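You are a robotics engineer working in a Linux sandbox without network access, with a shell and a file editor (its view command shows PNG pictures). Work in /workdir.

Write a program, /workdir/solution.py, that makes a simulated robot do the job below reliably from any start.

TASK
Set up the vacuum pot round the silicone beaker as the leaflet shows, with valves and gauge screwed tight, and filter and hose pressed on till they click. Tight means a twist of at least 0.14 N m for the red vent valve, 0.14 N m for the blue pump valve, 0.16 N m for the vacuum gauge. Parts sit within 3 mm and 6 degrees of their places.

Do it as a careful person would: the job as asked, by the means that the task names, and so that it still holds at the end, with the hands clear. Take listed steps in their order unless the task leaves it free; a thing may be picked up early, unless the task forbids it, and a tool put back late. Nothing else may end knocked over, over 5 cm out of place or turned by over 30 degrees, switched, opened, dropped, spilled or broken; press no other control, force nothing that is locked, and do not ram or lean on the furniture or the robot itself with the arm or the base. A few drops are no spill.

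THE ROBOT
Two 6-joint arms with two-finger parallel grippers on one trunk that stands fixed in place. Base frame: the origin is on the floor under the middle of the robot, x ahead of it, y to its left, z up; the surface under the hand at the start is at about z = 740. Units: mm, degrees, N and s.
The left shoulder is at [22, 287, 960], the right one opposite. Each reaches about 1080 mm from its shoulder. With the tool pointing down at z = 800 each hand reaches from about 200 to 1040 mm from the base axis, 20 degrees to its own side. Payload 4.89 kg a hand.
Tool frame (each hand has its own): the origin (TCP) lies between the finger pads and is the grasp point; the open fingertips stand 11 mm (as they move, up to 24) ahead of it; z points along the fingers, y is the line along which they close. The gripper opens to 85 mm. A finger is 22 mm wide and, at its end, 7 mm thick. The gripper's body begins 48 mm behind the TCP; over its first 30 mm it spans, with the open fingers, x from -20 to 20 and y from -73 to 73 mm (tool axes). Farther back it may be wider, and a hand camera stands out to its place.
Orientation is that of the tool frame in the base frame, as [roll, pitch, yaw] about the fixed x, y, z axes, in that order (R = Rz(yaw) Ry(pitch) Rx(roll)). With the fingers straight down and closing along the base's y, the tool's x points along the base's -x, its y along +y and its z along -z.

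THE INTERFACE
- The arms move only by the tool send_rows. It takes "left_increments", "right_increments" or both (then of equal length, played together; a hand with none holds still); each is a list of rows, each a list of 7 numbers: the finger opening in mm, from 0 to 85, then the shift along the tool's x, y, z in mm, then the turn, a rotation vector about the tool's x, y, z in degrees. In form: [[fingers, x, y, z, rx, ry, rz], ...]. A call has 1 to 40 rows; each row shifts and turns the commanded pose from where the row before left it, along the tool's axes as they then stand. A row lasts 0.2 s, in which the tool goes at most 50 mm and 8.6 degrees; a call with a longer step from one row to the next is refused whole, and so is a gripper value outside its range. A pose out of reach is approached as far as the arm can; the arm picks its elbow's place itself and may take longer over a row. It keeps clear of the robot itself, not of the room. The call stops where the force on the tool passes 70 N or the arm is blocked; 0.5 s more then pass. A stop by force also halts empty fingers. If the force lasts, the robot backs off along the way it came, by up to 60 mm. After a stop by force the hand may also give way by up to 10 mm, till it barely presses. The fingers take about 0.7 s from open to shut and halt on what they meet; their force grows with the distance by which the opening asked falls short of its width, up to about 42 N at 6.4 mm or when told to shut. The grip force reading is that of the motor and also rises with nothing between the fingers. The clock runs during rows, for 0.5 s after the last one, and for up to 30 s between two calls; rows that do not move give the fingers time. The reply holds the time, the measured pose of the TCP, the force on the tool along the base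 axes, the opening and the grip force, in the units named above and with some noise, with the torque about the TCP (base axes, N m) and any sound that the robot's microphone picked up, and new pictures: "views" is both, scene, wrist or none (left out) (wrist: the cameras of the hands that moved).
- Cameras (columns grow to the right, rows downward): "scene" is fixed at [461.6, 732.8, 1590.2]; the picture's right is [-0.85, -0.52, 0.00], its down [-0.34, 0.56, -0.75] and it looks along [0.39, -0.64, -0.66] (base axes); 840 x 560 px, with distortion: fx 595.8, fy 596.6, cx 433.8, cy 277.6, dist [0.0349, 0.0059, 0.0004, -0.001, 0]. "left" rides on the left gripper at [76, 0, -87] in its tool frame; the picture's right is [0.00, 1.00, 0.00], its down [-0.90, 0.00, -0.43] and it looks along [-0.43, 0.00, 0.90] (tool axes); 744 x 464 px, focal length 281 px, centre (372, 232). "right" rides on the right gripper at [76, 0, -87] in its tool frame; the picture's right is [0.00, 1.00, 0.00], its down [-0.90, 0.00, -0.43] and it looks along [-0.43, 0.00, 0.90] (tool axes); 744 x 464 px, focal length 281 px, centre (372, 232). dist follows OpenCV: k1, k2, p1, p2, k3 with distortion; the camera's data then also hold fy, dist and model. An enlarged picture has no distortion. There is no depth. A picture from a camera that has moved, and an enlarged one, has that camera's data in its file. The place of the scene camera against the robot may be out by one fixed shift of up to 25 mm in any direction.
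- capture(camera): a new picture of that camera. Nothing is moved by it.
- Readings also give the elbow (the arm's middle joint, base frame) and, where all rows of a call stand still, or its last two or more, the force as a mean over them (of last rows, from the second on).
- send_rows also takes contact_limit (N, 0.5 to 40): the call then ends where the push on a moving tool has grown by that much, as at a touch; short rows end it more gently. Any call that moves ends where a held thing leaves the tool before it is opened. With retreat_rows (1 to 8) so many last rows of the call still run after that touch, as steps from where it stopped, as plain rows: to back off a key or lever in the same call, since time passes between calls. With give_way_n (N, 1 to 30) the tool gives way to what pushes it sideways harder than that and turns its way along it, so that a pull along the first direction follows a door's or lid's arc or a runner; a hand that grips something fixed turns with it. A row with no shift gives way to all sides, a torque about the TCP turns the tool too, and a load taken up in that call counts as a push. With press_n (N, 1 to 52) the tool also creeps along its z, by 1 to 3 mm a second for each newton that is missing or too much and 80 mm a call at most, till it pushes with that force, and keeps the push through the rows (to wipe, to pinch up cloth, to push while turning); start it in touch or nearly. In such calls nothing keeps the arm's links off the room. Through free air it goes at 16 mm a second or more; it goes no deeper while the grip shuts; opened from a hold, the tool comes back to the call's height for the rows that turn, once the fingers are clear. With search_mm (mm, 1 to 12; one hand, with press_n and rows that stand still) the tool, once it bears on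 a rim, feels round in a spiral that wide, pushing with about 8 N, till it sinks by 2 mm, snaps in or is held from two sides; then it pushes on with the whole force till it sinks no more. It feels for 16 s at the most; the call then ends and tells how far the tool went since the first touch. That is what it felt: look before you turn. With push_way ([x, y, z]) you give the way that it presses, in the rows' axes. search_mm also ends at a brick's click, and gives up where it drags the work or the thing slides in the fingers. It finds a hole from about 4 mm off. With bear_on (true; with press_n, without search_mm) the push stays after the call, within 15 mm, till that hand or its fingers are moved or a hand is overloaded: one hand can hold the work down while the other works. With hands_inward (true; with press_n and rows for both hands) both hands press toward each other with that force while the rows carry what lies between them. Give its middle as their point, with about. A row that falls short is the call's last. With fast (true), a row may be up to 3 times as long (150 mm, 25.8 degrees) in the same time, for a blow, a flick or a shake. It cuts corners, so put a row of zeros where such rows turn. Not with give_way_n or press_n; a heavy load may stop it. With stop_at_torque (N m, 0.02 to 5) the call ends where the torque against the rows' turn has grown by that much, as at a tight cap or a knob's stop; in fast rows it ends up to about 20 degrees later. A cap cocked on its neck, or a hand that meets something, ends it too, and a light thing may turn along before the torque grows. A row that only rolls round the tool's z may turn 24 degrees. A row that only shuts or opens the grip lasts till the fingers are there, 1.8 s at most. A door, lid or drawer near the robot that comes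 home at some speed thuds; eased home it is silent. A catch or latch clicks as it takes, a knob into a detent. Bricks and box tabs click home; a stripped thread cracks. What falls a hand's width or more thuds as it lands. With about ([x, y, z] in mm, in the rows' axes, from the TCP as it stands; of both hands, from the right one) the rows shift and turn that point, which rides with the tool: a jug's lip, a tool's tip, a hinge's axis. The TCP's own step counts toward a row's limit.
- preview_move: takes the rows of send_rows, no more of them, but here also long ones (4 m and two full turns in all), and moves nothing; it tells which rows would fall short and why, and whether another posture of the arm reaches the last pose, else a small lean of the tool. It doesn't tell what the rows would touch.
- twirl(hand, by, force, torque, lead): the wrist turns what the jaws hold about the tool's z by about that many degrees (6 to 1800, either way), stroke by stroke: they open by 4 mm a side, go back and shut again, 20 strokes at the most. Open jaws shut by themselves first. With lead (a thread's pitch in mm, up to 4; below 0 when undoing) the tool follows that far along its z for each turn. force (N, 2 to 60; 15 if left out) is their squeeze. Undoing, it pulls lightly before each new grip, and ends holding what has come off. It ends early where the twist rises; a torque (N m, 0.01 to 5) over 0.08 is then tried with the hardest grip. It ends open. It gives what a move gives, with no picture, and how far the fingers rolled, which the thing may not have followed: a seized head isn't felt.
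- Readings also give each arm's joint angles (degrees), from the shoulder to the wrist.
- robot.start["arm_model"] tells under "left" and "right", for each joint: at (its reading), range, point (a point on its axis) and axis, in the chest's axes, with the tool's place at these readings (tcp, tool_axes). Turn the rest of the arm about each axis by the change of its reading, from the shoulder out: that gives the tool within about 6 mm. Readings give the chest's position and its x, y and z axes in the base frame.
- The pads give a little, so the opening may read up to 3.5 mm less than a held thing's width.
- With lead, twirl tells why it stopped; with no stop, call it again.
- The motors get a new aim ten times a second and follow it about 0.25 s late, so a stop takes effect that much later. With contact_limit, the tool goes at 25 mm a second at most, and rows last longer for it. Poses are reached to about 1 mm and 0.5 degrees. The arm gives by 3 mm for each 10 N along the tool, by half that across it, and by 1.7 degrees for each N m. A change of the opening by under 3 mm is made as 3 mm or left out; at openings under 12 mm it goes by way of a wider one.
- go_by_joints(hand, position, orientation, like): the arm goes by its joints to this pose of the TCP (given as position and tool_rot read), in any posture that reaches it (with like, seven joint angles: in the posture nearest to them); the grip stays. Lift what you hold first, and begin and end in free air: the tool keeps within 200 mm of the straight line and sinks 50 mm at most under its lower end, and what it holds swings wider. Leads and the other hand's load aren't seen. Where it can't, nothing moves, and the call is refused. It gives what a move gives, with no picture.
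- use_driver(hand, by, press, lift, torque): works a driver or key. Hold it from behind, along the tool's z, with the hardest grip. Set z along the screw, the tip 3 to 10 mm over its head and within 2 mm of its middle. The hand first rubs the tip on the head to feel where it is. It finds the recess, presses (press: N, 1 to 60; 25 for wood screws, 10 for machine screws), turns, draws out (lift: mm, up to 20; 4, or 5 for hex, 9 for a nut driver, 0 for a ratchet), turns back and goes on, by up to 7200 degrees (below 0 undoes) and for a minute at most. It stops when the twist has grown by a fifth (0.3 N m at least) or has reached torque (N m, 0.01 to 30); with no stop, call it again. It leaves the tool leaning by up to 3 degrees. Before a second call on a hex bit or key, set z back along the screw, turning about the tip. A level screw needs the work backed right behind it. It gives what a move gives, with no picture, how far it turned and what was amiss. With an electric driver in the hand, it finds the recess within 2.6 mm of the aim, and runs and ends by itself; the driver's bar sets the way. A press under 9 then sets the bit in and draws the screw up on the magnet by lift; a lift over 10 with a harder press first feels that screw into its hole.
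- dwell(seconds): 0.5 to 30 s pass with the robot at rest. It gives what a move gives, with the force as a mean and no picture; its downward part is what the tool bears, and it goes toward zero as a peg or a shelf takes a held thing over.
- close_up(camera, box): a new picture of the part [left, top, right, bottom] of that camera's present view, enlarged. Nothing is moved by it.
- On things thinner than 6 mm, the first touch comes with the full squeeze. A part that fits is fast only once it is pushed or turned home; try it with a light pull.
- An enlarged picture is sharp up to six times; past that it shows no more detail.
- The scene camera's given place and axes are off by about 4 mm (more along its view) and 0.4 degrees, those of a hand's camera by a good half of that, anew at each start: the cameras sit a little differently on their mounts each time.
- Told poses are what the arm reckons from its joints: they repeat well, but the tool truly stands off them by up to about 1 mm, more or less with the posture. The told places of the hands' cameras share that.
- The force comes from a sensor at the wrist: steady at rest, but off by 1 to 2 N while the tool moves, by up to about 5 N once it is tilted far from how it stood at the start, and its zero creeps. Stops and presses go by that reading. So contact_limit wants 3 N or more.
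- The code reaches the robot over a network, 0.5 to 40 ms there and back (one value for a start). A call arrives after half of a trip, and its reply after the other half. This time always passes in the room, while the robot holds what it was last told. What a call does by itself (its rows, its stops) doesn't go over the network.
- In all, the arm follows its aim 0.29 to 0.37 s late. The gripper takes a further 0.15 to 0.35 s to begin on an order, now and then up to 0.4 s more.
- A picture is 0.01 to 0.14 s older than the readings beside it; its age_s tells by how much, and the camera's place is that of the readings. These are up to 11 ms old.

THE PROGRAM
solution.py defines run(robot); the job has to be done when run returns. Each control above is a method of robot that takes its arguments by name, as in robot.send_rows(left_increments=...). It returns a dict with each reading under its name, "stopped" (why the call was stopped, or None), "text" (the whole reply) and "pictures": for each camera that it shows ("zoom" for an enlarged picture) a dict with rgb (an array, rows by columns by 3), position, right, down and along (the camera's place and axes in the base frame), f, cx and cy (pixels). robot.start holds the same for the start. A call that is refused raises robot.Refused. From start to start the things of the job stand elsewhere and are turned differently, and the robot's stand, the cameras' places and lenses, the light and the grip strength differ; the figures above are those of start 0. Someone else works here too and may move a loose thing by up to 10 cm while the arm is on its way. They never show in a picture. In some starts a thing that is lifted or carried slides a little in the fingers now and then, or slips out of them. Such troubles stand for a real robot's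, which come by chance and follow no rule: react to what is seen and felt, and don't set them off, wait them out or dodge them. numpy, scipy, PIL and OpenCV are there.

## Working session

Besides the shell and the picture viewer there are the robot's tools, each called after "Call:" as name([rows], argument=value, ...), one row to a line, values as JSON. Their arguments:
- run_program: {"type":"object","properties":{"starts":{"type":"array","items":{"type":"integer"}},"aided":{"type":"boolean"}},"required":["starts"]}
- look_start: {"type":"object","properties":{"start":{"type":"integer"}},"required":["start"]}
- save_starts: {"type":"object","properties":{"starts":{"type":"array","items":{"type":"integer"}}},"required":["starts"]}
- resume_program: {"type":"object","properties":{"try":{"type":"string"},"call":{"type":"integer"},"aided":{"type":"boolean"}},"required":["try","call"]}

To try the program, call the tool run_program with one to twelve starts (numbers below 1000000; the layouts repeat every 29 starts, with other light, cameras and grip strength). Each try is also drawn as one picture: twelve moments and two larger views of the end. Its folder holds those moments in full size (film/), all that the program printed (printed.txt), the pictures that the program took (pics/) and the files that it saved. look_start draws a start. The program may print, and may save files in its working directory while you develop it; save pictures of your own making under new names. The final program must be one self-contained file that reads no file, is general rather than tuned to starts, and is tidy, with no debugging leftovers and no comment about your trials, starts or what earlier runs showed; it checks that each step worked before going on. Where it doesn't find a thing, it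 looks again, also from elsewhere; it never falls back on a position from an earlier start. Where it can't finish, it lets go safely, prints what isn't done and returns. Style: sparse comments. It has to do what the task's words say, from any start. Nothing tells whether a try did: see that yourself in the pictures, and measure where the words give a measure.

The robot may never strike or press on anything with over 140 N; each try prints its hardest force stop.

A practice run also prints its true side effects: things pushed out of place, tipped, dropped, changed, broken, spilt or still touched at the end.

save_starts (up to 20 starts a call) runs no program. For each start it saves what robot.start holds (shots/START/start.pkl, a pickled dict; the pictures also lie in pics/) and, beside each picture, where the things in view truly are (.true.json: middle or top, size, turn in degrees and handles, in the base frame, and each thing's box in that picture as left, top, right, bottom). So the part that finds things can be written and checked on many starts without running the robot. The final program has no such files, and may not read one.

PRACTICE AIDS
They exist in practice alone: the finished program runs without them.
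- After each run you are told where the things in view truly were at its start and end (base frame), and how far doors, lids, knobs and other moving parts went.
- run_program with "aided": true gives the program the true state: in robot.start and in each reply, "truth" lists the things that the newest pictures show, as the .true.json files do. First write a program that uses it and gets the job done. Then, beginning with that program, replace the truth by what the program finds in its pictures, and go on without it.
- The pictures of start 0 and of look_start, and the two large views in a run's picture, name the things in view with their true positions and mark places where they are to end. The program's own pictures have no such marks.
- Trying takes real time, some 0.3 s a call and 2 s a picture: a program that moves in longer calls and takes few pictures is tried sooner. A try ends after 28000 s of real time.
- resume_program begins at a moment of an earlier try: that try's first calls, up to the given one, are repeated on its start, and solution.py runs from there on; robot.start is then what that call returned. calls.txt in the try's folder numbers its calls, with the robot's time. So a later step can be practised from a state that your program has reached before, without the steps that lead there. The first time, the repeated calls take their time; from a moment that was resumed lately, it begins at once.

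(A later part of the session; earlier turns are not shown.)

```bash
cd /workdir && cat src/c_arm.py src/d_vision.py
```

```text
# ---------------------------------------------------------------- arms

UPPER_ARM, FOREARM, WRIST_OFFSET, WRIST_LINK, HAND_LENGTH = 425.0, 392.0, 134.0, 100.0, 242.1
JOINT_LOW = np.array([-160, -80, 12, -55, 22, -171])
JOINT_HIGH = np.array([160, 105, 150, 255, 141, 171])


@dataclass
class Room:
    """What an arm has to keep clear of: the table top and spheres (x, y, z, radius)."""
    table: float
    spheres: np.ndarray


class Arm:
    def __init__(self, robot, name):
        self.robot, self.name = robot, name
        self.side = 1 if name == "left" else -1
        self.base = np.add(robot.start["chest position"], robot.start["arm_model"][name]["point"][0])
        self.reply = robot.start
        self.aim = self.pose
        self.opening = min(85.0, self.width)
        self.load = NO_SPHERES
        self.sounds = ""
        self.parking = pose(leaning(90 * self.side, 25), np.array([600, 520 * self.side, 1200]))

    def reading(self, what):
        return np.asarray(self.reply[f"{self.name}_{what}"], float)

    @property
    def pose(self):
        return pose(Rotation.from_euler("xyz", self.reading("tool_rot"), degrees=True).as_matrix(),
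                    self.reading("position"))

    @property
    def parked(self):
        return length((self.aim - self.parking)[:3] * [100, 100, 100, 1]) < 20

    @property
    def clicked(self):
        return "snap" in self.sounds or "click" in self.sounds

    @property
    def width(self):
        return float(self.reading("gripper_width"))

    def solve(self, T):
        """Joint angles, the points elbow to flange, and whether each pose is within reach."""
        x, z = T[:, :3, 0], T[:, :3, 2]
        wrist = T[:, :3, 3] - HAND_LENGTH * z - self.base
        radius = np.maximum(np.hypot(wrist[:, 0], wrist[:, 1]), WRIST_OFFSET)
        pan = azimuth(wrist) + self.side * np.degrees(np.arcsin(WRIST_OFFSET / radius))
        out, across = heading(pan), heading(pan + 90)
        link = unit(np.cross(z, across) + 1e-9)
        bend = wrist - WRIST_LINK * link
        far, high = (bend * out).sum(1), bend[:, 2]
        cosine = (far ** 2 + high ** 2 - UPPER_ARM ** 2 - FOREARM ** 2) / (2 * UPPER_ARM * FOREARM)
        q3 = np.arccos(np.clip(cosine, -1, 1))
        q2 = np.arctan2(far, high) - np.arctan2(FOREARM * np.sin(q3), UPPER_ARM + FOREARM * np.cos(q3))
        droop = (np.arctan2((link * out).sum(1), link[:, 2]) + np.pi / 2) % (2 * np.pi) - np.pi / 2
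        q5 = np.arccos(-self.side * (z * across).sum(1))
        q6 = self.side * np.arctan2((np.cross(link, x) * z).sum(1), -(link * x).sum(1))
        q = np.c_[-self.side * pan, np.degrees(np.c_[q2, q3, q2 + q3 + np.pi / 2 - droop, q5, q6])]
        elbow = UPPER_ARM * (np.sin(q2)[:, None] * out + np.cos(q2)[:, None] * Z)
        chain = np.stack([elbow, bend + self.side * WRIST_OFFSET * across, bend, wrist, wrist + 55 * z], 1)
        reachable = (radius > 300) & (q > JOINT_LOW).all(1) & (q < JOINT_HIGH).all(1)
        camera = T[:, :3, :3] @ [85, 0, -108] + T[:, :3, 3] - self.base
        reachable &= segment_distance(camera[:, None], chain[:, 0], chain[:, 1])[:, 0] > 85
        return q, chain + self.base, reachable

    def clearance(self, T, room, opening=None, load=NO_SPHERES, tips_to_table=0.0):
        """Least distance of arm, hand and load from the room at each pose; -inf out of reach."""
        _, chain, reachable = self.solve(T)
        result = np.full(len(T), -np.inf)
        if not reachable.any():
            return result
        T, chain = T[reachable], chain[reachable]
        centres, radii = room.spheres[:, :3], room.spheres[:, 3]
        boxes = hand_boxes(self.width if opening is None else opening)
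        points = corners(boxes)
        heights = np.concatenate([points, points * [1, -1, 1]], 1) @ T[:, 2, :3].T + T[:, 2, 3] - room.table
        heights[:2] += tips_to_table
        gap = np.minimum(heights.min((0, 1)), chain[:, 1:, 2].min(1) - 65 - room.table)
        if len(load):
            gap = np.minimum(gap, (T[:, 2, :3] @ load[:, :3].T - load[:, 3]).min(1) + T[:, 2, 3] - room.table)
        for i, (tool, links) in enumerate(zip(T, chain)):
            if gap[i] < 0 or not len(radii):
                continue
            local = (centres - tool[:3, 3]) @ tool[:3, :3]
            near = np.linalg.norm(local, axis=1) - radii < 230
            tall = centres[:, 2] + radii > links[:, 2].min() - 110
            if near.any():
                mirrored = np.c_[local[near, 0], abs(local[near, 1]), local[near, 2]]
                gap[i] = min(gap[i], (box_distance(mirrored[:, None], boxes[:, 0], boxes[:, 1]).min(1) - radii[near]).min())
                if len(load):
                    apart = np.linalg.norm(local[near, None] - load[:, :3], axis=2) - load[:, 3]
                    gap[i] = min(gap[i], (apart.min(1) - radii[near]).min())
            if tall.any():
                gap[i] = min(gap[i], (segment_distance(centres[tall], links[:-1], links[1:]) - radii[tall] - 62).min())
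        result[reachable] = gap
        return result

    def strain(self, T):
        """Grows as joints near their limits; inf out of reach."""
        q, _, reachable = self.solve(T)
        margin = np.minimum(q - JOINT_LOW, JOINT_HIGH - q)
        return np.where(reachable, ((1 - margin / 20).clip(0) ** 2).sum(1), np.inf)

    def follows(self, path):
        q, _, reachable = self.solve(path)
        return reachable[1:].all() and abs(np.diff(q, axis=0)).max(initial=0) < 40

    def send(self, rows, **options):
        rows = [[float(v) for v in row] for row in rows]
        self.reply = self.robot.send_rows(**{f"{self.name}_increments": rows}, **options)
        self.sounds += "".join(line for line in self.reply["text"].splitlines() if "heard" in line)
        return not self.reply["stopped"] and "out of reach" not in self.reply["text"]

    def play(self, path, **options):
        """Runs through the poses; tells whether it got to the last one."""
        for first in range(0, len(path), 40):
            poses, rows = [self.aim], []
            for T in path[first:first + 40]:
                step = np.linalg.inv(poses[-1]) @ T
                shift, swing = step[:3, 3].round(1), turn_vector(step[:3, :3]).round(2)  # as the robot takes them
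                poses.append(poses[-1] @ pose(turn(swing), shift))
                rows.append([self.opening, *shift, *swing])
            if not self.send(rows, **options):
                passed = np.concatenate([poses[:1]] + [between(A, B, 0.2, 0.2) for A, B in zip(poses, poses[1:])])
                misses = np.linalg.norm((passed - self.pose)[:, :3] * [40, 40, 40, 1], axis=(1, 2))
                on_line = misses.min() < 4 and "now the measured one" not in self.reply["text"]
                self.aim = passed[misses.argmin()] if on_line else self.pose
                return False
            self.aim = poses[-1]
        return True

    def line(self, goal, step=20.0, **options):
        return self.play(between(self.aim, goal, step, 8.0), **options)

    def rest(self, rows=2):
        self.send([[self.opening, 0, 0, 0, 0, 0, 0]] * rows)

    def settle(self):
        """Comes to rest in free air, and goes on from where the tool is measured to be."""
        self.rest()
        self.aim = self.pose

    def grip(self, opening):
        self.opening = opening
        self.rest(1)
        return self.width

    def spheres(self, T):
        chain = np.vstack([self.solve(T[None])[1][0], T[:3, 3]])
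        points = np.vstack([np.linspace(a, b, 5) for a, b in zip(chain, chain[1:])])
        return np.c_[points, np.full(len(points), 80)]

    def detours(self, start, goal, table, loaded):
        """Stops on the way from start to goal, the most direct first; a load is kept low."""
        def raised(T, height, inward=0):
            return shifted(T, max(0, table + height - T[2, 3]) * Z + inward * unit((self.base - T[:3, 3]) * [1, 1, 0]))

        way = (goal - start)[:3, 3] * [1, 1, 0]
        if length(way) < 60:
            yield []
        for height, short in product((60, 85, 115), (0, 110, 150, 200, 250)) if loaded else ():
            near = shifted(goal, -min(1, short / max(1, length(way))) * way)
            yield [raised(start, height), shifted(near, (table + height - near[2, 3]) * Z), raised(near, height)]
        for height, inward in product((190, 215, 240, 300, 140), (0, 50, 120)):
            yield [raised(start, height, inward), raised(goal, height, inward)]
        rng = np.random.default_rng(0)
        for _ in range(200):
            height = rng.uniform(170, 300)
            middle = self.base + rng.uniform(450, 720) * heading(-self.side * rng.uniform(0, 35))
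            middle[2] = table + height + 30
            yaw = rng.uniform(-180, 180)
            R = turn(yaw * Z) @ start[:3, :3] if loaded else leaning(yaw, 0)
            up, over = (shifted(raised(T, height, rng.uniform(0, 120)), rng.uniform(-70, 70) * Y) for T in (start, goal))
            yield [up, pose(R, middle), over]

    def route(self, start, goal, detours, room, opening, load, long_turns=True):
        """A clear path by the first of the detours that has one, or None."""
        ends = self.clearance(np.array([start, goal]), room, opening, load)
        if ends[1] == -np.inf:
            return None
        spare = (ends - 1.5).clip(-100)

        def leg(A, B, margin):
            for laps in (0, 1, -1) if long_turns else (0,):
                fine = between(A, B, 15, 5, laps)
                path = fine if len(load) else between(A, B, 45, 8.2, laps)
                if self.follows(np.concatenate([A[None], path])):
                    away = [np.linalg.norm(fine[:, :3, 3] - end[:3, 3], axis=1) for end in (start, goal)]
                    need = np.minimum(margin, np.minimum(spare[0] + 0.15 * away[0], spare[1] + 0.15 * away[1]))
                    return path if (self.clearance(fine, room, opening, load) >= need).all() else None
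            return None

        for margin, stops in product((20, 8), detours):
            stops = [T for T, before in zip(stops, [start] + stops) if not np.allclose(T, before) and not np.allclose(T, goal)]
            if stops and not self.solve(np.array(stops))[2].all():
                continue
            legs = []
            for A, B in zip([start] + stops, stops + [goal]):
                legs.append(leg(A, B, margin))
                if legs[-1] is None:
                    break
            else:
                return np.concatenate(legs)
        return None


# ---------------------------------------------------------------- pictures

CAMERA_PLACE = np.array([76.0, 0, -87])
PAD_HALF, PAD_CORNER, PAD_THICK, PAD_LENGTH = 10.45, 3.5, 7.25, 37.5


def ramp(value, low, high):
    return np.clip((value - low) / (high - low), 0, 1)


def chroma(rgb):
    log = np.log(rgb + 4)
    return log[..., [0, 2]] - log[..., [1]]


def painted(paint, rgb, tint):
    """From 0 to 1, how well colours match a paint; tint is the table's chroma in this camera."""
    u, v = np.moveaxis(chroma(rgb) - tint, -1, 0)
    if paint == "red":
        return ramp(u + 0.25 * v, 0.25, 0.5)
    if paint == "redder":
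        return u / 0.08
    if paint == "blue":
        return ramp(v - u, 0.6, 1.0)
    if paint == "brass":
        return ramp(-v, 0.25, 0.6) * ramp(u, -0.25, -0.1)
    if paint == "bronze":
        return ramp(u - v, 0.12, 0.3) * ramp(-u, -0.5, -0.35)
    if paint == "grey":
        return ramp(v - u, 0.08, 0.22)
    if paint == "pale":
        return ramp(v - u, 0.35, 0.6)
    return ramp(-np.hypot(u / 0.11, v / 0.2), -1.2, -0.8)


def frustum_blocks(solid, eye, points):
    """Which lines of sight from eye to points pass through the solid (all in its part's frame)."""
    span = length(solid.b - solid.a)
    axis, start, way = (solid.b - solid.a) / span, eye - solid.a, points - eye
    s0, ds = start @ axis, way @ axis + 1e-9
    ends = np.sort([(0.2 - s0) / ds, (span - 0.2 - s0) / ds], 0).clip(0, 1)
    off, drift = start - s0 * axis, way - np.outer(ds, axis)
    nearest = (-(drift @ off) / ((drift ** 2).sum(1) + 1e-9)).clip(*ends)
    t = np.array([ends[0], ends[1], nearest])
    radius = np.linalg.norm(off + t[..., None] * drift, axis=-1)
    outer = solid.ra + (solid.rb - solid.ra) * (s0 + t * ds) / span
    bore = solid.bore + outer - solid.rb if solid.bore else -1
    return (ends[1] > ends[0]) & (radius < outer - 0.4).any(0) & (radius > bore + 0.4).any(0)


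class View:
    """A hand camera's picture, with the hand as it stood."""

    def __init__(self, picture, tool, opening, mount_error, tint):
        self.rgb = np.asarray(picture["rgb"], np.float32)
        self.tool, self.opening, self.tint, self.blurred = tool, opening, tint, {}
        correction = tool @ mount_error @ np.linalg.inv(tool)
        self.eye = apply(correction, np.asarray(picture["position"], float))
        self.axes = np.array([picture["right"], picture["down"], picture["along"]]) @ correction[:3, :3].T
        self.focal, self.centre = picture["f"], np.array([picture["cx"], picture["cy"]]) - 0.5
        self.size = np.array(self.rgb.shape[1::-1])

    def depth(self, points):
        return np.maximum((points - self.eye) @ self.axes[2], 1.0)

    def project(self, points):
        return self.centre + self.focal * ((points - self.eye) @ self.axes[:2].T) / self.depth(points)[..., None]

    def colours(self, pixels, blur=0.5):
        level = round(np.log(blur) / np.log(1.4))
        if level not in self.blurred:
            self.blurred[level] = cv2.GaussianBlur(self.rgb, (0, 0), 1.4 ** level)
        u, v = np.moveaxis(np.float32(pixels).clip(-10, 1e4), -1, 0)
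        return cv2.remap(self.blurred[level], u, v, cv2.INTER_LINEAR, borderMode=cv2.BORDER_REPLICATE)

    def hand_mask(self):
        mask = np.zeros(self.rgb.shape[:2], np.uint8)
        for box, side in product(corners(hand_boxes(self.opening)[:5] + [[-1] * 3, [1] * 3]), (1, -1)):
            pixels = self.project(apply(self.tool, box * [1, side, 1])).clip(-2e4, 2e4)
            cv2.fillConvexPoly(mask, cv2.convexHull(np.int32(pixels)), 1)
        return mask

    def sees(self, points, things=(), hand=True):
        """Which points lie in the picture, hidden neither by the hand nor by the (solids, pose) things."""
        pixels = self.project(points)
        seen = (pixels > 2).all(1) & (pixels < self.size - 3).all(1)
        if hand:
            to_tool = np.linalg.inv(self.tool)
            eye = apply(to_tool, self.eye)
            way = apply(to_tool, points) - eye + 1e-9
            for (low, high), side in product(hand_boxes(self.opening)[:5], (1, -1)):
                t = np.sort([(corner * [1, side, 1] - eye) / way for corner in (low - 0.7, high + 0.7)], 0)
                seen &= t[0].max(1).clip(0) > t[1].min(1).clip(None, 1)
        for solids, T in things:
            inverse = np.linalg.inv(T)
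            eye, local = apply(inverse, self.eye), apply(inverse, points)
            for solid in solids:
                if solid.opaque:
                    seen &= ~frustum_blocks(solid, eye, local)
        return seen


def hull_edge(view, points, spacing):
    """Points along the outline of a convex body, and their outward normals in the picture."""
    pixels = view.project(points)
    order = cv2.convexHull(np.float32(pixels), returnPoints=False)[:, 0]
    order = np.r_[order, order[0]]
    sides = np.diff(pixels[order], axis=0)
    run = np.r_[0, np.cumsum(np.linalg.norm(sides, axis=1))]
    count = int(np.clip(run[-1] * view.depth(points).mean() / view.focal / spacing, 12, 160))
    at = (np.arange(count) + 0.5) * run[-1] / count
    k = np.searchsorted(run, at) - 1
    t = ((at - run[k]) / (run[k + 1] - run[k]))[:, None]
    return points[order[k]] * (1 - t) + points[order[k + 1]] * t, unit(sides[k])[:, ::-1] * [1, -1]


def outline(view, solids, T, others=()):
    """The visible edges of a part: points, outward normals and the paint within."""
    edges = []
    for solid in solids:
        spacing = 1.0 + solid.rb / 40
        edges.append((*hull_edge(view, apply(T, solid.hull_points()), spacing), solid.paint))
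        if solid.bore and solid.rim:
            for radius in (solid.bore, solid.rb):
                edges.append((*hull_edge(view, apply(T, solid.circle(solid.b, radius, 128)), spacing), ""))
    points, normals = (np.vstack([edge[k] for edge in edges]) for k in (0, 1))
    paints = np.concatenate([[edge[2]] * len(edge[0]) for edge in edges])
    seen = view.sees(points, [(solids, T), *others])
    return points[seen], normals[seen], paints[seen]


def edge_strengths(view, points, normals, paints, step):
    """How much each point looks like its edge, at 41 offsets of step mm along its normal."""
    scale = step * view.focal / view.depth(points)
    offsets = np.arange(-22, 23)[:, None] * (scale[:, None] * normals)[:, None]
    strip = view.colours(view.project(points)[:, None] + offsets, max(0.5, 0.5 * np.median(scale)))
    inner, outer = (strip[:, :-4] + strip[:, 1:-3]) / 2, (strip[:, 3:-1] + strip[:, 4:]) / 2
    contrast = np.linalg.norm(inner - outer, axis=2) / (np.linalg.norm(inner + outer, axis=2) / 2 + 30)
    strength = contrast / (contrast + 0.15)
    for paint in set(paints) - {""}:
        rows = paints == paint
        change = painted(paint, strip[rows, :-4], view.tint) - painted(paint, strip[rows, 4:], view.tint)
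        strength[rows] *= 0.2 + 1.3 * change.clip(0, 1)
    return strength


@dataclass
class Fit:
    pose: np.ndarray
    score: float = 0.0


def best(fits):
    return max(fits, key=lambda fit: fit.score, default=Fit(np.eye(4)))


def fit_edges(views, edges_of, T, pivot, spread, frame=np.eye(3)):
    """Moves a part onto the pictures' edges; spread: its freedom along and about the frame's axes."""
    spread = np.asarray(spread, float)
    total, rng = np.zeros(6), np.random.default_rng(0)
    pixel = min(float(view.depth(pivot)) / view.focal for view in views)

    def moved():
        return shifted(about(pivot, frame @ (total * spread)[3:]) @ T, frame @ (total * spread)[:3])

    for stage in range(5):
        centre, slopes, edges = pivot + frame @ (total * spread)[:3], [], []
        for view in views:
            points, normals, paints = edges_of(view, moved())
            if len(points):
                moves = [0 * points + axis for axis in frame.T] + [np.radians(np.cross(axis, points - centre)) for axis in frame.T]
                across = [((view.project(points + 0.1 * move) - view.project(points)) * normals).sum(1) for move in moves]
                slopes.append(10 * np.transpose(across) * spread * view.depth(points)[:, None] / view.focal)
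                edges.append((view, points, normals, paints))
        if sum(map(len, slopes)) < 25:
            return Fit(T)
        slope, finest = np.vstack(slopes), max(0.1, 0.4 * pixel)
        widest = max(finest, 0.11 * abs(slope).max())
        step = (widest, np.sqrt(widest * finest), finest, finest, max(0.3, 0.6 * pixel))[stage]
        strength = np.vstack([edge_strengths(*edge, step) for edge in edges])
        if stage == 4:
            return Fit(moved(), float(strength[:, 19:22].max(1).mean()) * min(1, len(strength) / 80))
        total += search_shift(strength, slope / step, total, rng) if stage < 2 else refine_shift(strength, slope / step, total, step)


def search_shift(strength, slope, total, rng):
    rows, change = np.arange(len(slope)), np.zeros(6)
    width = np.minimum(1.0, (10 if total.any() else 20) / (abs(slope).max(0) + 1e-9))
    for _ in range(6):
        trials = change + width * rng.standard_normal((400, 6))
        at = (trials @ slope.T + 20).clip(0, 39.999)
        low = at.astype(int)
        quality = (strength[rows, low] * (1 + low - at) + strength[rows, low + 1] * (at - low)).mean(1)
        elite = trials[np.argsort(0.01 * ((trials + total) ** 2).sum(1) - quality)[:12]]
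        change, width = elite[0], 0.5 * width + 0.25 * elite.std(0)
    return change


def refine_shift(strength, slope, total, step):
    rows, change = np.arange(len(slope)), np.zeros(6)
    for window in (4.0, 3.0, 2.0, 2.0):
        pull = np.exp(-0.5 * ((np.arange(41) - 20 - (slope @ change)[:, None]) / window) ** 2)
        peak = (strength * pull)[:, 1:-1].argmax(1) + 1
        for _ in range(2):
            peak = (peak + strength[rows[:, None], peak[:, None] + [-1, 0, 1]].argmax(1) - 1).clip(1, 39)
        before, top, after = (strength[rows, peak + k] for k in (-1, 0, 1))
        found = peak - 20 + ((after - before) / (4 * top - 2 * before - 2 * after).clip(1e-6)).clip(-1, 1)
        weight = (top * step / 0.6) ** 2 / (1 + ((found - slope @ change) / window) ** 2) ** 2
        change = np.linalg.solve((slope.T * weight) @ slope + np.eye(6), (slope.T * weight) @ found - total)
    return change


def fit_solids(views, solids, T, spread, frame=np.eye(3), others=(), pivot=None):
    pivot = apply(T, np.mean([solid.b for solid in solids], 0)) if pivot is None else pivot
    return fit_edges(views, lambda view, at: outline(view, solids, at, others), T, pivot, spread, frame)


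def pad_edges(view, T):
    """The outline of both finger pads."""
    gap, tip = view.opening / 2, fingertip(view.opening)
    arc = PAD_CORNER * heading(np.linspace(0, 90, 8))[:, :2] + [PAD_HALF - PAD_CORNER, tip - PAD_CORNER]
    profile = np.vstack([arc, [[PAD_HALF, tip - PAD_LENGTH]]])
    edges = []
    for side in (1, -1):
        pad = np.array([[mirror * x, side * y, z] for x, z in profile for mirror in (1, -1) for y in (gap, gap + PAD_THICK)])
        points, normals = hull_edge(view, apply(T, pad), 0.5)
        x, _, z = apply(np.linalg.inv(T), points).T
        free = (z > tip - PAD_LENGTH + 0.1) | (x < 0.1 - PAD_HALF)
        edges.append((points[free], normals[free]))
    points, normals = (np.vstack([edge[k] for edge in edges]) for k in (0, 1))
    return points, normals, np.full(len(points), "")


class Camera:
    def __init__(self, arm):
        self.arm, self.mount_error, self.tint, self.calibrated = arm, np.eye(4), None, False
        self.first = arm.robot.start["pictures"][arm.name], arm.pose

    def look(self, points=None):
        """A new picture, enlarged on these points."""
        first = View(*self.first, 0, self.mount_error, None)
        corner, size = np.zeros(2), first.size
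        if points is not None:
            pixels = first.project(apply(first.tool @ np.linalg.inv(self.arm.pose), points)).clip(0, size)
            size = size * np.clip(((np.ptp(pixels, axis=0) + 16) / size).max(), 1 / 6, 1)
            corner = ((pixels.min(0) + pixels.max(0) - size) / 2).clip(0, first.size - size)
        reply = self.arm.robot.close_up(camera=self.arm.name, box=[int(v) for v in (*corner, *(corner + size))])
        return View(reply["pictures"]["zoom"], self.arm.pose, self.arm.width, self.mount_error, self.tint)

    def calibrate(self):
        """Takes the table's tint and the camera's place on the hand; the open hand has to look down on the table."""
        self.tint = np.median(chroma(self.look().rgb[20:240, 260:500]).reshape(-1, 2), 0)
        pads = corners(hand_boxes(self.arm.width)[0] + [[-3] * 3, [3] * 3])
        view = self.look(apply(self.arm.pose, np.vstack([pads, pads * [1, -1, 1]])))
        fit = best(fit_edges([view], pad_edges, shifted(view.tool, start), view.eye + start, [5, 5, 5, 0.3, 0.3, 0.3])
                   for start in 2.5 * np.array(list(product((-1, 1), repeat=3))))
        if fit.score > 0.45:
            self.mount_error, self.calibrated = np.linalg.inv(fit.pose) @ view.tool, True
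```

```bash
cd /workdir && cat src/e_search.py src/f_scene.py
```

```text
# ---------------------------------------------------------------- finding things

CELL = 2.0
GRID = np.stack(np.meshgrid(np.arange(430, 1170, CELL), np.arange(-400, 620, CELL), 0.0, indexing="ij"), -1)[:, :, 0]
CLEAR, SURE, LIKELY = 0.55, 0.45, 0.33
MARKS = {"gasket": "red", "red valve": "red", "blue valve": "blue", "filter": "red", "coupler": "blue"}


def disc(radius):
    return cv2.getStructuringElement(cv2.MORPH_ELLIPSE, (2 * round(radius / CELL) + 1,) * 2)


def mean_within(values, radius):
    return cv2.filter2D(np.float32(values), -1, np.float32(disc(radius) / disc(radius).sum()))


def from_above(view, height, mask=None):
    """The picture laid on the level plane at that height, and where the mask leaves it free."""
    pixels = np.float32(view.project(GRID + height * Z)).clip(-10, 1e4)
    free = cv2.remap(1 - (view.hand_mask() if mask is None else mask), pixels[..., 0], pixels[..., 1], cv2.INTER_NEAREST)
    scale = CELL * view.focal / max(view.eye[2] - height, 50)
    return view.colours(pixels, max(0.5, 0.4 * scale)), cv2.erode(free, disc(4)) > 0


def top_view(view, height, things):
    """Where the level at that height shows, past hand and things, and where it is bare wood."""
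    mask = view.hand_mask()
    for solids, T in things:
        for solid in solids:
            cv2.fillConvexPoly(mask, cv2.convexHull(np.int32(view.project(apply(T, solid.hull_points())).clip(-2e4, 2e4))), 1)
    rgb, seen = from_above(view, height, mask)
    wood, light = seen & (painted("wood", rgb, view.tint) > 0.5), rgb.sum(2)
    return seen, wood & (light > 0.2 * np.median(light[wood]) if wood.any() else False)


def ring_map(view, radius, height):
    """How well a level circle round each cell follows the picture's edges."""
    rgb, seen = from_above(view, height)
    log = np.log(rgb + 15)
    slope = cv2.Sobel(log, -1, 0, 1) + 1j * cv2.Sobel(log, -1, 1, 0)
    doubled = (slope ** 2).sum(2)
    doubled *= seen / (abs(doubled) + 0.25)
    steps = np.arange(-round(radius / CELL) - 4, round(radius / CELL) + 5)
    offset = steps[:, None] + 1j * steps
    band = np.exp(-0.5 * (abs(offset) - radius / CELL) ** 2)
    band /= band.sum()
    kernel = band * np.exp(2j * np.angle(offset))

    def spread(values, weights):
        return cv2.filter2D(np.float32(values), -1, np.float32(weights), borderType=cv2.BORDER_CONSTANT)

    return (spread(doubled.real, kernel.real) + spread(doubled.imag, kernel.imag)) / spread(seen, band).clip(0.7)


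def paint_map(view, paint, height):
    rgb, seen = from_above(view, height)
    return painted(paint, rgb, view.tint) * seen


def peaks(values, height, least, count, apart=20):
    values, found = values.copy(), []
    while len(found) < count and values.max() > least:
        point = GRID[np.unravel_index(values.argmax(), values.shape)]
        values[np.linalg.norm(GRID - point, axis=2) < apart] = 0
        found.append(point + height * Z)
    return found


def patches(view, paint, radius, height, allowed):
    paint = paint_map(view, paint, height)
    return peaks((mean_within(paint, 0.85 * radius) - mean_within(paint, 2.2 * radius)) * allowed, height, 0.35, 14)


def guesses_of(view, name, level, allowed, handled):
    """Groups of poses, one for each place where the part may rest on that level."""
    if name in LYING or handled and name in TILTS:
        body = max(SHAPES[name], key=lambda solid: (solid.paint == MARKS.get(name), solid.rb ** 2 * length(solid.b - solid.a)))
        for point in patches(view, body.paint or "grey", body.rb, level + radius_of(name), allowed):
            yield [laid(name, turn(towards * Z) @ turn(tilt * Y) @ turn(roll * Z), point - radius_of(name) * Z, (body.a + body.b)[2] / 2)
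                   for tilt in TILTS[name] for towards in range(0, 360, 15 if tilt < 170 else 360)
                   for roll in ((90, -90) if name == "coupler" else (0,))]
    widest = max(SHAPES[name], key=lambda solid: solid.rb)
    values = ring_map(view, (widest.rb + (widest.bore or widest.rb)) / 2, level + widest.b[2]) * allowed
    if name in MARKS:
        values *= cv2.dilate(mean_within(paint_map(view, MARKS[name], level + widest.b[2]), 4), disc(min(widest.rb + 16, 100)))
    if name == "beaker":
        values *= ramp(mean_within(paint_map(view, "pale", level + widest.b[2]), 22), 0.15, 0.5)
    yaws = {"pot": range(0, 180, 4), "lid": range(0, 360, 4), "coupler": range(0, 360, 20)}.get(name, [0])
    for point in peaks(values, level + widest.b[2], 0.25 if name in LYING else 0.4, 4):
        yield [upright(point - widest.b[2] * Z, yaw) for yaw in yaws]


def fit_resting(views, name, T, others=(), shift=4.0, rise=0.5):
    """Fits a part that rests on a level top."""
    if stands(T):
        spread, frame = [shift, shift, rise, 0, 0, {"pot": 3, "lid": 3, "coupler": 10}.get(name, 0)], np.eye(3)
    else:
        spread, frame = [shift, shift, rise, 12 * (name == "coupler"), name in LYING, 8], turn(azimuth(T[:3, 2]) * Z)
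    return fit_solids(views, SHAPES[name], T, spread, frame, others, middle_of(name, T))


def best_guess(view, name, guesses, others=()):
    def rough(T):
        points, normals, paints = outline(view, SHAPES[name], T)
        return edge_strengths(view, points, normals, paints, 1.2)[:, 19:22].max(1).mean() if len(points) > 30 else 0

    def fitted(T):
        fit = fit_resting([view], name, T, others)
        shown = view.sees(spheres_of(name, fit.pose)[:, :3]).mean()
        return Fit(fit.pose, fit.score * min(1, shown / 0.7))

    return best(map(fitted, sorted(guesses, key=rough)[-3:]))


def table_height(camera, view):
    """From the size in which the gasket shows; None if it doesn't."""
    found = [(ring_map(view, 96, height) + ring_map(view, 80, height), height) for height in range(780, 1000, 12)]
    values, height = max(found, key=lambda each: each[0].max())
    for point in peaks(values, height - 9, 0.5, 1):
        fit = fit_resting([camera.look(points_round("gasket", upright(point), 15))], "gasket", upright(point), rise=15)
        if fit.score > LIKELY:
            return fit.pose[2, 3]
    return None


def tall_and_low(busy, table, behind):
    """Spheres for the large things on a map of what isn't bare table, and a map of the small ones."""
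    busy = cv2.morphologyEx(np.uint8(busy), cv2.MORPH_OPEN, disc(2))
    large, medium = (cv2.morphologyEx(cv2.morphologyEx(busy, cv2.MORPH_CLOSE, disc(gaps)), cv2.MORPH_OPEN, disc(size))
                     for gaps, size in ((6, 36), (14, 26)))
    large |= medium & cv2.dilate(large, disc(80))
    tall = [NO_SPHERES]
    for setback, heights in ((24, (20, 60, 110)), (60, (160, 205, 250))):
        inner = cv2.erode(large, disc(setback))
        for contour in cv2.findContours(inner, cv2.RETR_LIST, cv2.CHAIN_APPROX_NONE)[0]:
            points = GRID[contour[::12, 0, 1], contour[::12, 0, 0]]
            tall += [[[x, y, table + height, 26]] for x, y, _ in points if x > behind for height in heights]
    return np.vstack(tall), busy > cv2.dilate(large, disc(8))


# ---------------------------------------------------------------- what is known of the table

class Scene:
    def __init__(self):
        self.table = None
        self.poses, self.scores = {}, {}
        self.built, self.first_places, self.last_places = [], [], {}
        self.stack_lost, self.doubt = False, None
        self.busy, self.blue = np.zeros((2, *GRID.shape[:2]), bool)
        self.tall, self.low, self.hose = NO_SPHERES, None, None

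    def things(self, without=(), least=0.0):
        return [(SHAPES[name], T) for name, T in self.poses.items() if name not in without and self.scores[name] >= least]

    def spheres(self, without=()):
        return np.vstack([self.tall] + [spheres_of(name, T) for name, T in self.poses.items() if name not in without])

    def loose(self):
        return [name for name in self.poses if name not in (*self.built, "pot")]

    def sure_of(self, name):
        return self.scores.get(name, 0) >= SURE

    def seat(self, name):
        support, place = SEATS[name]
        return apply(self.poses[support], place)

    def levels(self, name):
        """The heights at which the part may rest: the table's and, once it has been moved, the lid's and its seat's."""
        yield self.table
        if name in self.last_places and name in SEATS and SEATS[name][0] in ("pot", *self.built):
            if "lid" in self.built:
                yield self.poses["lid"][2, 3] + SHAPES["lid"][0].b[2]
            yield self.seat(name)[2]

    def note(self, name, fit):
        """Takes a part's new pose; what is built on it goes along."""
        for rider in self.built:
            if SEATS[rider][0] == name:
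                self.note(rider, Fit(fit.pose @ np.linalg.inv(self.poses[name]) @ self.poses[rider], self.scores[rider]))
        self.poses[name], self.scores[name] = fit.pose, fit.score

    def forget(self, name):
        self.last_places[name] = self.poses.pop(name)[:2, 3]
        del self.scores[name]

    def search(self, camera, view, name, level, others):
        """The best fit among the places in the view where the part may rest, each looked at closely."""
        allowed, filled = np.ones(GRID.shape[:2], bool), []
        if level == self.table:
            for solids, T in others:
                filled.append(([replace(solid, bore=solid.bore * (solid.bore > 75 > solid.b[2]), opaque=True) for solid in solids], T))
                if min(radius_of(name), max(solid.rb for solid in solids)) > 80:
                    allowed &= np.linalg.norm((GRID - T[:3, 3])[..., :2], axis=2) > 100
        elif level in self.levels(name):
            allowed &= np.linalg.norm((GRID - self.poses["pot"][:3, 3])[..., :2], axis=2) < radius_of("pot")
        if level == self.table and radius_of(name) < 50:
            seen, wood = top_view(view, level, [])
            allowed &= mean_within(wood, 50) > 0.3 * mean_within(seen, 50)
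        found = best([])
        for guesses in guesses_of(view, name, level, allowed, name in self.last_places):
            centre = np.mean([middle_of(name, T) for T in guesses], 0)
            if radius_of(name) > 80 or view.sees(np.array([[*centre[:2], level + 9]]), filled, hand=False)[0]:
                around = np.vstack([points_round(name, T, 8) for T in guesses])
                fit = best_guess(camera.look(around), name, guesses, others)
                if level == self.table or radius_of(name) > 80 or self.has_room(name, fit.pose):
                    found = best([found, fit])
                if found.score >= CLEAR:
                    break
        return found

    def has_room(self, name, T):
        spheres = self.spheres([name])
        return (np.linalg.norm(spheres[:, :3] - middle_of(name, T), axis=1) - spheres[:, 3]).min() > 1.5

    def find(self, camera, view, names):
        """Searches the view for those of the parts that haven't shown clearly yet."""
        for name in names:
            if self.scores.get(name, 0) < CLEAR:
                fit = best([])
                for level in self.levels(name):
                    if fit.score < CLEAR:
                        fit = best([fit, self.search(camera, view, name, level, self.things([name], 0.4))])
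                if fit.score > max(LIKELY, self.scores.get(name, 0)):
                    self.note(name, fit)

    def note_clutter(self, views, reach=np.inf):
        """Maps what lies on the table besides the parts, each place from the nearest view."""
        nearest = np.full(GRID.shape[:2], reach)
        for view in views:
            seen, wood = top_view(view, self.table, self.things())
            distance = np.where(seen, np.linalg.norm((GRID - view.eye)[..., :2], axis=2), np.inf)
            self.busy = np.where(distance < nearest, ~wood, self.busy)
            self.blue = np.where(distance < nearest, paint_map(view, "blue", self.table) > 0.5, self.blue)
            nearest = np.minimum(distance, nearest)
        self.tall, low = tall_and_low(self.busy, self.table, self.poses["pot"][0, 3])
        self.low, self.hose = (GRID[::2, ::2][cells[::2, ::2]] + (self.table + 8) * Z for cells in (low, low & self.blue))

    def hose_root(self):
        """About where the hose leaves the pump."""
        points = np.vstack([self.hose, self.poses["pot"][:3, 3] + 250 * X])
        return points[points[:, 0] > points[:, 0].max() - 20].mean(0)

    def winding(self, T):
        """How far the barb of a coupler at T is turned from the way to the pump; the hose tells the sense of a half turn."""
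        direct, offsets = azimuth(self.hose_root() - T[:3, 3]), self.hose - T[:3, 3]
        angle, near = wrap(azimuth(T[:3, 0]) - direct), offsets[np.linalg.norm(offsets, axis=1) < 130]
        if abs(angle) > 140 and angle * (near @ heading(direct + 90)).sum() < 0:
            return angle - np.copysign(360, angle)
        return angle

    def measure_table(self, views):
        """Sets the table's height by how the large parts show from several places."""
        fits = [fit_resting(views, name, self.poses[name], self.things([name]), rise=4)
                for name in ("pot", "gasket", "lid", "beaker") if name in self.poses]
        self.raise_table(np.median([fit.pose[2, 3] for fit in fits]) - self.table)

    def raise_table(self, rise):
        self.table += rise
        for name, T in self.poses.items():
            if not self.built or name not in ("pot", *self.built):
                self.poses[name] = shifted(T, rise * Z)
```

```bash
cd /workdir && cat src/g_plan.py
```

```text
# ---------------------------------------------------------------- planning

STANDOFF, SHORT_STANDOFF, LIFT = 50.0, 30.0, 30.0
SWING = 8
HOSE_REACH = 460.0


@dataclass
class Hold:
    """Where along a part's axis the pads go, how low their tips reach, and the part's width there."""
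    at: float
    floor: float
    width: float
    opening: float
    squeeze: float = 0.0


VALVE_STANDING, VALVE_LYING = Hold(27, 17, 26.8, 42), Hold(26, 2.5, 26.8, 42)
STANDING_HOLDS = {
    "beaker": Hold(70, 52, 55, 72, 50), "gasket": Hold(11, 4, 18, 36), "lid": Hold(27, 18.5, 31.4, 50),
    "red valve": VALVE_STANDING, "blue valve": VALVE_STANDING, "gauge": Hold(29, 21, 46.6, 62),
    "filter": Hold(12, 4, 18.7, 34), "coupler": Hold(20, 8, 18.7, 34)}
LYING_HOLDS = {
    "beaker": Hold(62, 15, 54, 72, 49), "red valve": VALVE_LYING, "blue valve": VALVE_LYING, "gauge": Hold(29, 5, 46.6, 62),
    "filter": Hold(13, 2.5, 18.7, 32), "coupler": Hold(10.3, 2.5, 18.7, 32)}


@dataclass
class Grasp:
    """The tool's pose in the part's resting frame."""
    tool: np.ndarray
    hold: Hold
    cost: float


@dataclass
class Plan:
    cost: float
    arm: Arm = None
    grasp: Grasp = None
    goal: np.ndarray = None
    final: bool = True


def pinch(R, point, floor, width):
    """The tool's pose with the pads' middle through point and their lowest corner at the height floor."""
    depth = (point[2] - floor - 11 * abs(R[2, 0])) / -R[2, 2]
    return pose(R, point + (depth - fingertip(width)) * R[:, 2])


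def grasps_of(name, T):
    if stands(T):
        hold = STANDING_HOLDS[name]
        directions = range(0, 360, 180 if name == "coupler" else 15)
        for towards, lean, offset in product(directions, (0, 15, 30), (88, -88) if name == "gasket" else (0,)):
            point = hold.at * Z + offset * heading(towards + 90)
            yield Grasp(pinch(leaning(towards, lean), point, hold.floor, hold.width), hold, lean / 25)
        return
    across, size = LYING_HOLDS[name], height_of(name)
    axis, foot = T[:3, 2] @ resting(T)[:3, :3], foot_height(name, T[:3, :3])
    lengthways = Hold(size / 2, across.floor, size, size + 16)
    for towards, lean, high in product((0, 180, 90, -90), (0, 15, 30, 45), (True, False)):
        hold = lengthways if towards % 180 else across
        if (lean or high) and (hold is across or name in LYING):
            point = hold.at * axis - 18 * (1 / np.cos(np.radians(lean)) - 1) * heading(towards) * (name in LYING)
            tool = pinch(leaning(towards, lean, high), point, max(hold.floor - foot, point[2] - 16), hold.width)
            cost = (hold is lengthways) + (45 - lean) / 90
            yield Grasp(tool, hold, cost)
            yield Grasp(tool, replace(hold, opening=hold.width + 7), cost + 1.5)


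class Planner:
    def __init__(self, scene, arms):
        self.scene, self.arms = scene, arms
        self.failed, self.tried = [], []

    def room(self, arm, without=()):
        other = next(each for each in self.arms if each is not arm)
        return Room(self.scene.table, np.vstack([self.scene.spheres(without), other.spheres(other.parking)]))

    def effort(self, arm, tools, room, opening, lift, standoff=STANDOFF):
        """The cost of working at each of these poses; inf where the arm can't."""
        needed = tools, backed(tools, standoff / 2), backed(tools, standoff), shifted(tools, lift * Z)
        cost = sum(map(arm.strain, needed)) / 4
        for T in needed:
            left = np.isfinite(cost)
            if left.any():
                gap = arm.clearance(T[left], room, opening, tips_to_table=20)
                cost[left] += np.where(gap > 1.0, 2 / gap.clip(1.0, 25), np.inf)
        return cost

    def clutter_cost(self, tool, opening):
        """How much hose or other low things lie under the fingers."""
        local = apply(np.linalg.inv(tool), self.scene.low)
        local = local[np.linalg.norm(local, axis=1) < 150]
        local[:, 1] = abs(local[:, 1])
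        boxes = hand_boxes(opening)
        gaps = box_distance(local[:, None], boxes[:, 0], boxes[:, 1]).min(1)
        return min(6.0, 0.6 * ramp(-gaps, -5, 0).sum())

    def picks(self, name, T):
        """Ways to take the part from this pose, the best first."""
        grasps, found = list(grasps_of(name, T)), []
        for arm in self.arms:
            room = self.room(arm, [name])
            for opening in {grasp.hold.opening for grasp in grasps}:
                group = [grasp for grasp in grasps if grasp.hold.opening == opening]
                tools = resting(T) @ np.array([grasp.tool for grasp in group])
                for grasp, tool, cost in zip(group, tools, self.effort(arm, tools, room, opening, 70)):
                    if np.isfinite(cost):
                        tried = sum(length((tool - other)[:3] * [40, 40, 40, 1]) < 25 for other in self.failed)
                        found.append(Plan(cost + grasp.cost + 3 * tried + self.clutter_cost(tool, opening), arm, grasp))
        return sorted(found, key=lambda plan: plan.cost)

    def goal_for(self, arm, name, start, T, opening, goals, costs, bound=np.inf):
        """The best of the goals for a part that is at T when the tool is at start."""
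        tools = goals @ np.linalg.inv(T) @ start
        costs = costs + np.linalg.norm(turn_vector(tools[:, :3, :3] @ start[:3, :3].T), axis=1) / 360
        camera_height = tools[:, 2, :3] @ CAMERA_PLACE
        left = np.flatnonzero((costs < bound) & (tools[:, 2, 2] < 0.1) & (camera_height > -5))
        if not len(left):
            return np.inf, None
        room = self.room(arm, [name])
        costs = costs[left] + self.effort(arm, tools[left], room, opening, hover_of(name))
        for cost, i in sorted(zip(costs, left)):
            if cost < bound and (name != "coupler" or self.leads_hose(arm, room, start, T, goals[i])):
                return cost, goals[i]
        return np.inf, None

    def leads_hose(self, arm, room, start, T, goal):
        """Whether the coupler can go from T to the goal without a loop in the hose."""
        swing, in_hand = wrap(azimuth(goal[:3, 0]) - azimuth(T[:3, 0])), np.linalg.inv(start) @ T
        start, end = shifted(start, LIFT * Z), shifted(goal @ np.linalg.inv(in_hand), hover_of("coupler") * Z)
        rolls = arm.solve(between(start, end, 15, 5))[0][:, 5]
        if abs(swing) > 170 or abs(self.scene.winding(T) + swing) > 125 or abs(np.diff(rolls)).max(initial=0) > 90:
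            return False
        return arm.route(start, end, self.hose_detours(arm, start, end)[:12], room, 20, spheres_of("coupler", in_hand), False) is not None

    def hose_detours(self, arm, start, goal):
        """Stops for the coupler that don't pull on the hose and that draw it out from under the pot's handle."""
        scene, rising = self.scene, goal[2, 3] >= start[2, 3]
        turns = between(*((start, goal) if rising else (goal, start)), 15, 5)[:, :3, :3]
        low, high = sorted((start[:3, 3], goal[:3, 3]), key=lambda point: point[2])
        root, pot = scene.hose_root(), scene.poses["pot"][:3, 3]
        bottom, top = scene.table + 60, max(high[2], scene.table + 60)
        places = np.vstack([low] + [low + distance * heading(np.arange(0, 360, 30)) for distance in (60, 120, 180, 240)])
        places[:, 2] = top
        ways = np.linalg.norm(places[:, None] - [low, high, root], axis=2)
        costs = (ways[:, 0] + ways[:, 1]) / 150 + (ways[:, 2] - max(length(low - root), length(high - root), HOSE_REACH)).clip(0) / 10
        beside = scene.hose[np.linalg.norm((scene.hose - pot)[:, :2], axis=1) < 130] - pot
        if len(beside):
            costs += 2 * ramp((pot - places) @ heading(azimuth(beside.mean(0))), -190, -100)
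        found = []
        for first, last, height in [*product((0, 0.5), (0.5, 1), [bottom]), (0, 0, top), (0.5, 0.5, top), (1, 1, top)]:
            shares = np.int32(np.linspace(first, last, 5) * (len(turns) - 1))
            climbs = pose(turns[shares], places[:, None] - np.linspace(top - height, 0, 5)[:, None] * Z)
            strains = arm.strain(climbs.reshape(-1, 4, 4)).reshape(-1, 5).mean(1)
            found += zip(costs + strains + 0.3 * (height == top), climbs[:, [0, -1] if rising else [-1, 0]])
        direct = [[]] if length((high - low)[:2]) < 60 else []
        return direct + [list(stops) for cost, stops in sorted(found, key=lambda way: way[0]) if np.isfinite(cost)]

    def move(self, name, T, goals, costs, bound=np.inf):
        """The best way to bring the part from T to one of the goals."""
        chosen = Plan(bound)
        for pick in self.picks(name, T):
            cost, goal = self.goal_for(pick.arm, name, resting(T) @ pick.grasp.tool, T, pick.grasp.hold.opening,
                                       goals, costs + pick.cost, chosen.cost)
            if cost < chosen.cost:
                chosen = replace(pick, cost=cost, goal=goal)
        return chosen

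    def seats(self, name):
        """The poses in which the part may go on, and what speaks against each."""
        yaws = np.arange(0.0, 360, 15)
        costs = 0 * yaws
        if name == "lid":
            handles = azimuth(self.scene.poses["pot"][:3, 0]) + np.array([0, 180])
            wanted = azimuth(self.scene.hose_root() - self.scene.seat(name)) - 15
            yaws = handles[np.argsort(abs(wrap(handles - wanted)))[:1]]
            costs = np.zeros(1)
        elif name == "coupler":
            yaws = yaws[abs(wrap(yaws - 90)) > 20] + azimuth(self.scene.poses["lid"][:3, 1])
            span = self.scene.hose_root() - self.scene.seat(name)
            astray = abs(wrap(yaws - azimuth(span)))
            costs = np.r_[0, 0.7 + astray[1:] / 90] + (length(span) + 0.9 * astray - HOSE_REACH - 40).clip(0) / 20
        return upright(self.scene.seat(name), yaws), costs

    def free_spots(self, name):
        """Bare places on the table among the things, each with room round it."""
        scene = self.scene
        spheres = scene.spheres([name])
        points = np.float32([T[:2, 3] for T in scene.poses.values()] + scene.first_places)
        cells = np.zeros(GRID.shape[:2], np.uint8)
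        cv2.fillConvexPoly(cells, cv2.convexHull(np.int32((points - GRID[0, 0, :2]) / CELL)[:, ::-1].copy()), 1)
        free = 1 - cv2.morphologyEx(np.uint8(scene.busy), cv2.MORPH_OPEN, disc(2))
        for x, y, _, radius in spheres:
            cv2.circle(free, (round((y - GRID[0, 0, 1]) / CELL), round((x - GRID[0, 0, 0]) / CELL)), round(radius / CELL), 0, -1)
        spare = CELL * cv2.distanceTransform(free, cv2.DIST_L2, 5) * cv2.erode(cells, disc(24)) - max(radius_of(name), height_of(name) / 2)
        reach = np.min([np.linalg.norm((GRID - arm.base)[..., :2], axis=2) for arm in self.arms], 0)
        away = np.linalg.norm((GRID - scene.poses[name][:3, 3])[..., :2], axis=2)
        if name == "coupler":
            spare *= np.linalg.norm((GRID - scene.hose_root())[..., :2], axis=2) < HOSE_REACH
        values = 400 + spare.clip(0, 50) - 0.2 * (reach - 700).clip(0) - (0.3 if name == "coupler" else 0.1) * away
        return peaks(values * (spare > 8), scene.table, 0, 8, apart=80)

    @staticmethod
    def put_downs(name, T, spot):
        """Poses at a spot on the table for a part that rests as in T; one that has fallen over is raised."""
        tilt, hinge = angle_between(T[:3, 2], Z), resting(T)[:3, 1]
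        rises = [0] if stands(T) or name in LYING else [tilt - new for new in (0, *TILTS[name]) if new < tilt - 10]
        return [laid(name, turn(yaw * Z) @ turn(-rise * hinge) @ T[:3, :3], spot, height_of(name) / 2)
                for rise in rises for yaw in range(0, 360, 45)]

    def bring(self, name):
        """A plan that brings the part to its seat or, failing that, to a better place on the table."""
        T, seats = self.scene.poses[name], self.seats(name)
        chosen, detour = self.move(name, T, *seats), 6.0 if name == "coupler" else 4.0
        for spot in self.free_spots(name) if chosen.cost > detour + 2 else ():
            for goal in self.put_downs(name, T, spot):
                first = self.move(name, T, goal[None], np.array([detour]), chosen.cost)
                if first.arm and distance_between(name, T, goal) > 25:
                    # The hose turns the coupler part of the way back.
                    back = 0.35 * (name == "coupler") * wrap(azimuth(T[:3, 0]) - azimuth(goal[:3, 0]))
                    left = about(middle_of(name, goal), back * Z) @ goal
                    total = first.cost + abs(back) / 40 + self.move(name, left, *seats, min(3 * detour, chosen.cost - first.cost)).cost
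                    if total < chosen.cost - 0.01:
                        chosen = replace(first, cost=total, final=False)
            if chosen.cost < detour + 4:
                break
        if not chosen.arm:
            raise Trouble(f"no way to take the {name}")
        return chosen

    def stroke(self, name, tool_at, opening, counts):
        """The arm and its best run of clear poses clockwise round the part, as from the part's foot."""
        runs, round_axis = [], upright(0 * Z, np.arange(0.0, -720, -SWING))
        for arm, lean in product(self.arms, (0, 12, 25)):
            tools = round_axis @ tool_at(lean)
            cost = self.effort(arm, shifted(tools, self.scene.poses[name][:3, 3]), self.room(arm, [name]), opening, 10, SHORT_STANDOFF)
            cost += 0.3 * arm.parked + lean / 8 + self.tried.count((name, arm, lean))
            for count in counts:
                means = np.convolve(cost, np.ones(count), "valid") / count
                first = means.argmin()
                runs.append((means[first] + counts[0] / count, arm, lean, tools[first:first + count]))
        cost, arm, lean, tools = min(runs, key=lambda run: run[0])
        self.tried.append((name, arm, lean))
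        if not np.isfinite(cost):
            raise Trouble(f"no way to get at the {name}")
        return arm, tools


def hover_of(name):
    return 125.0 if name == "beaker" else 70.0
```

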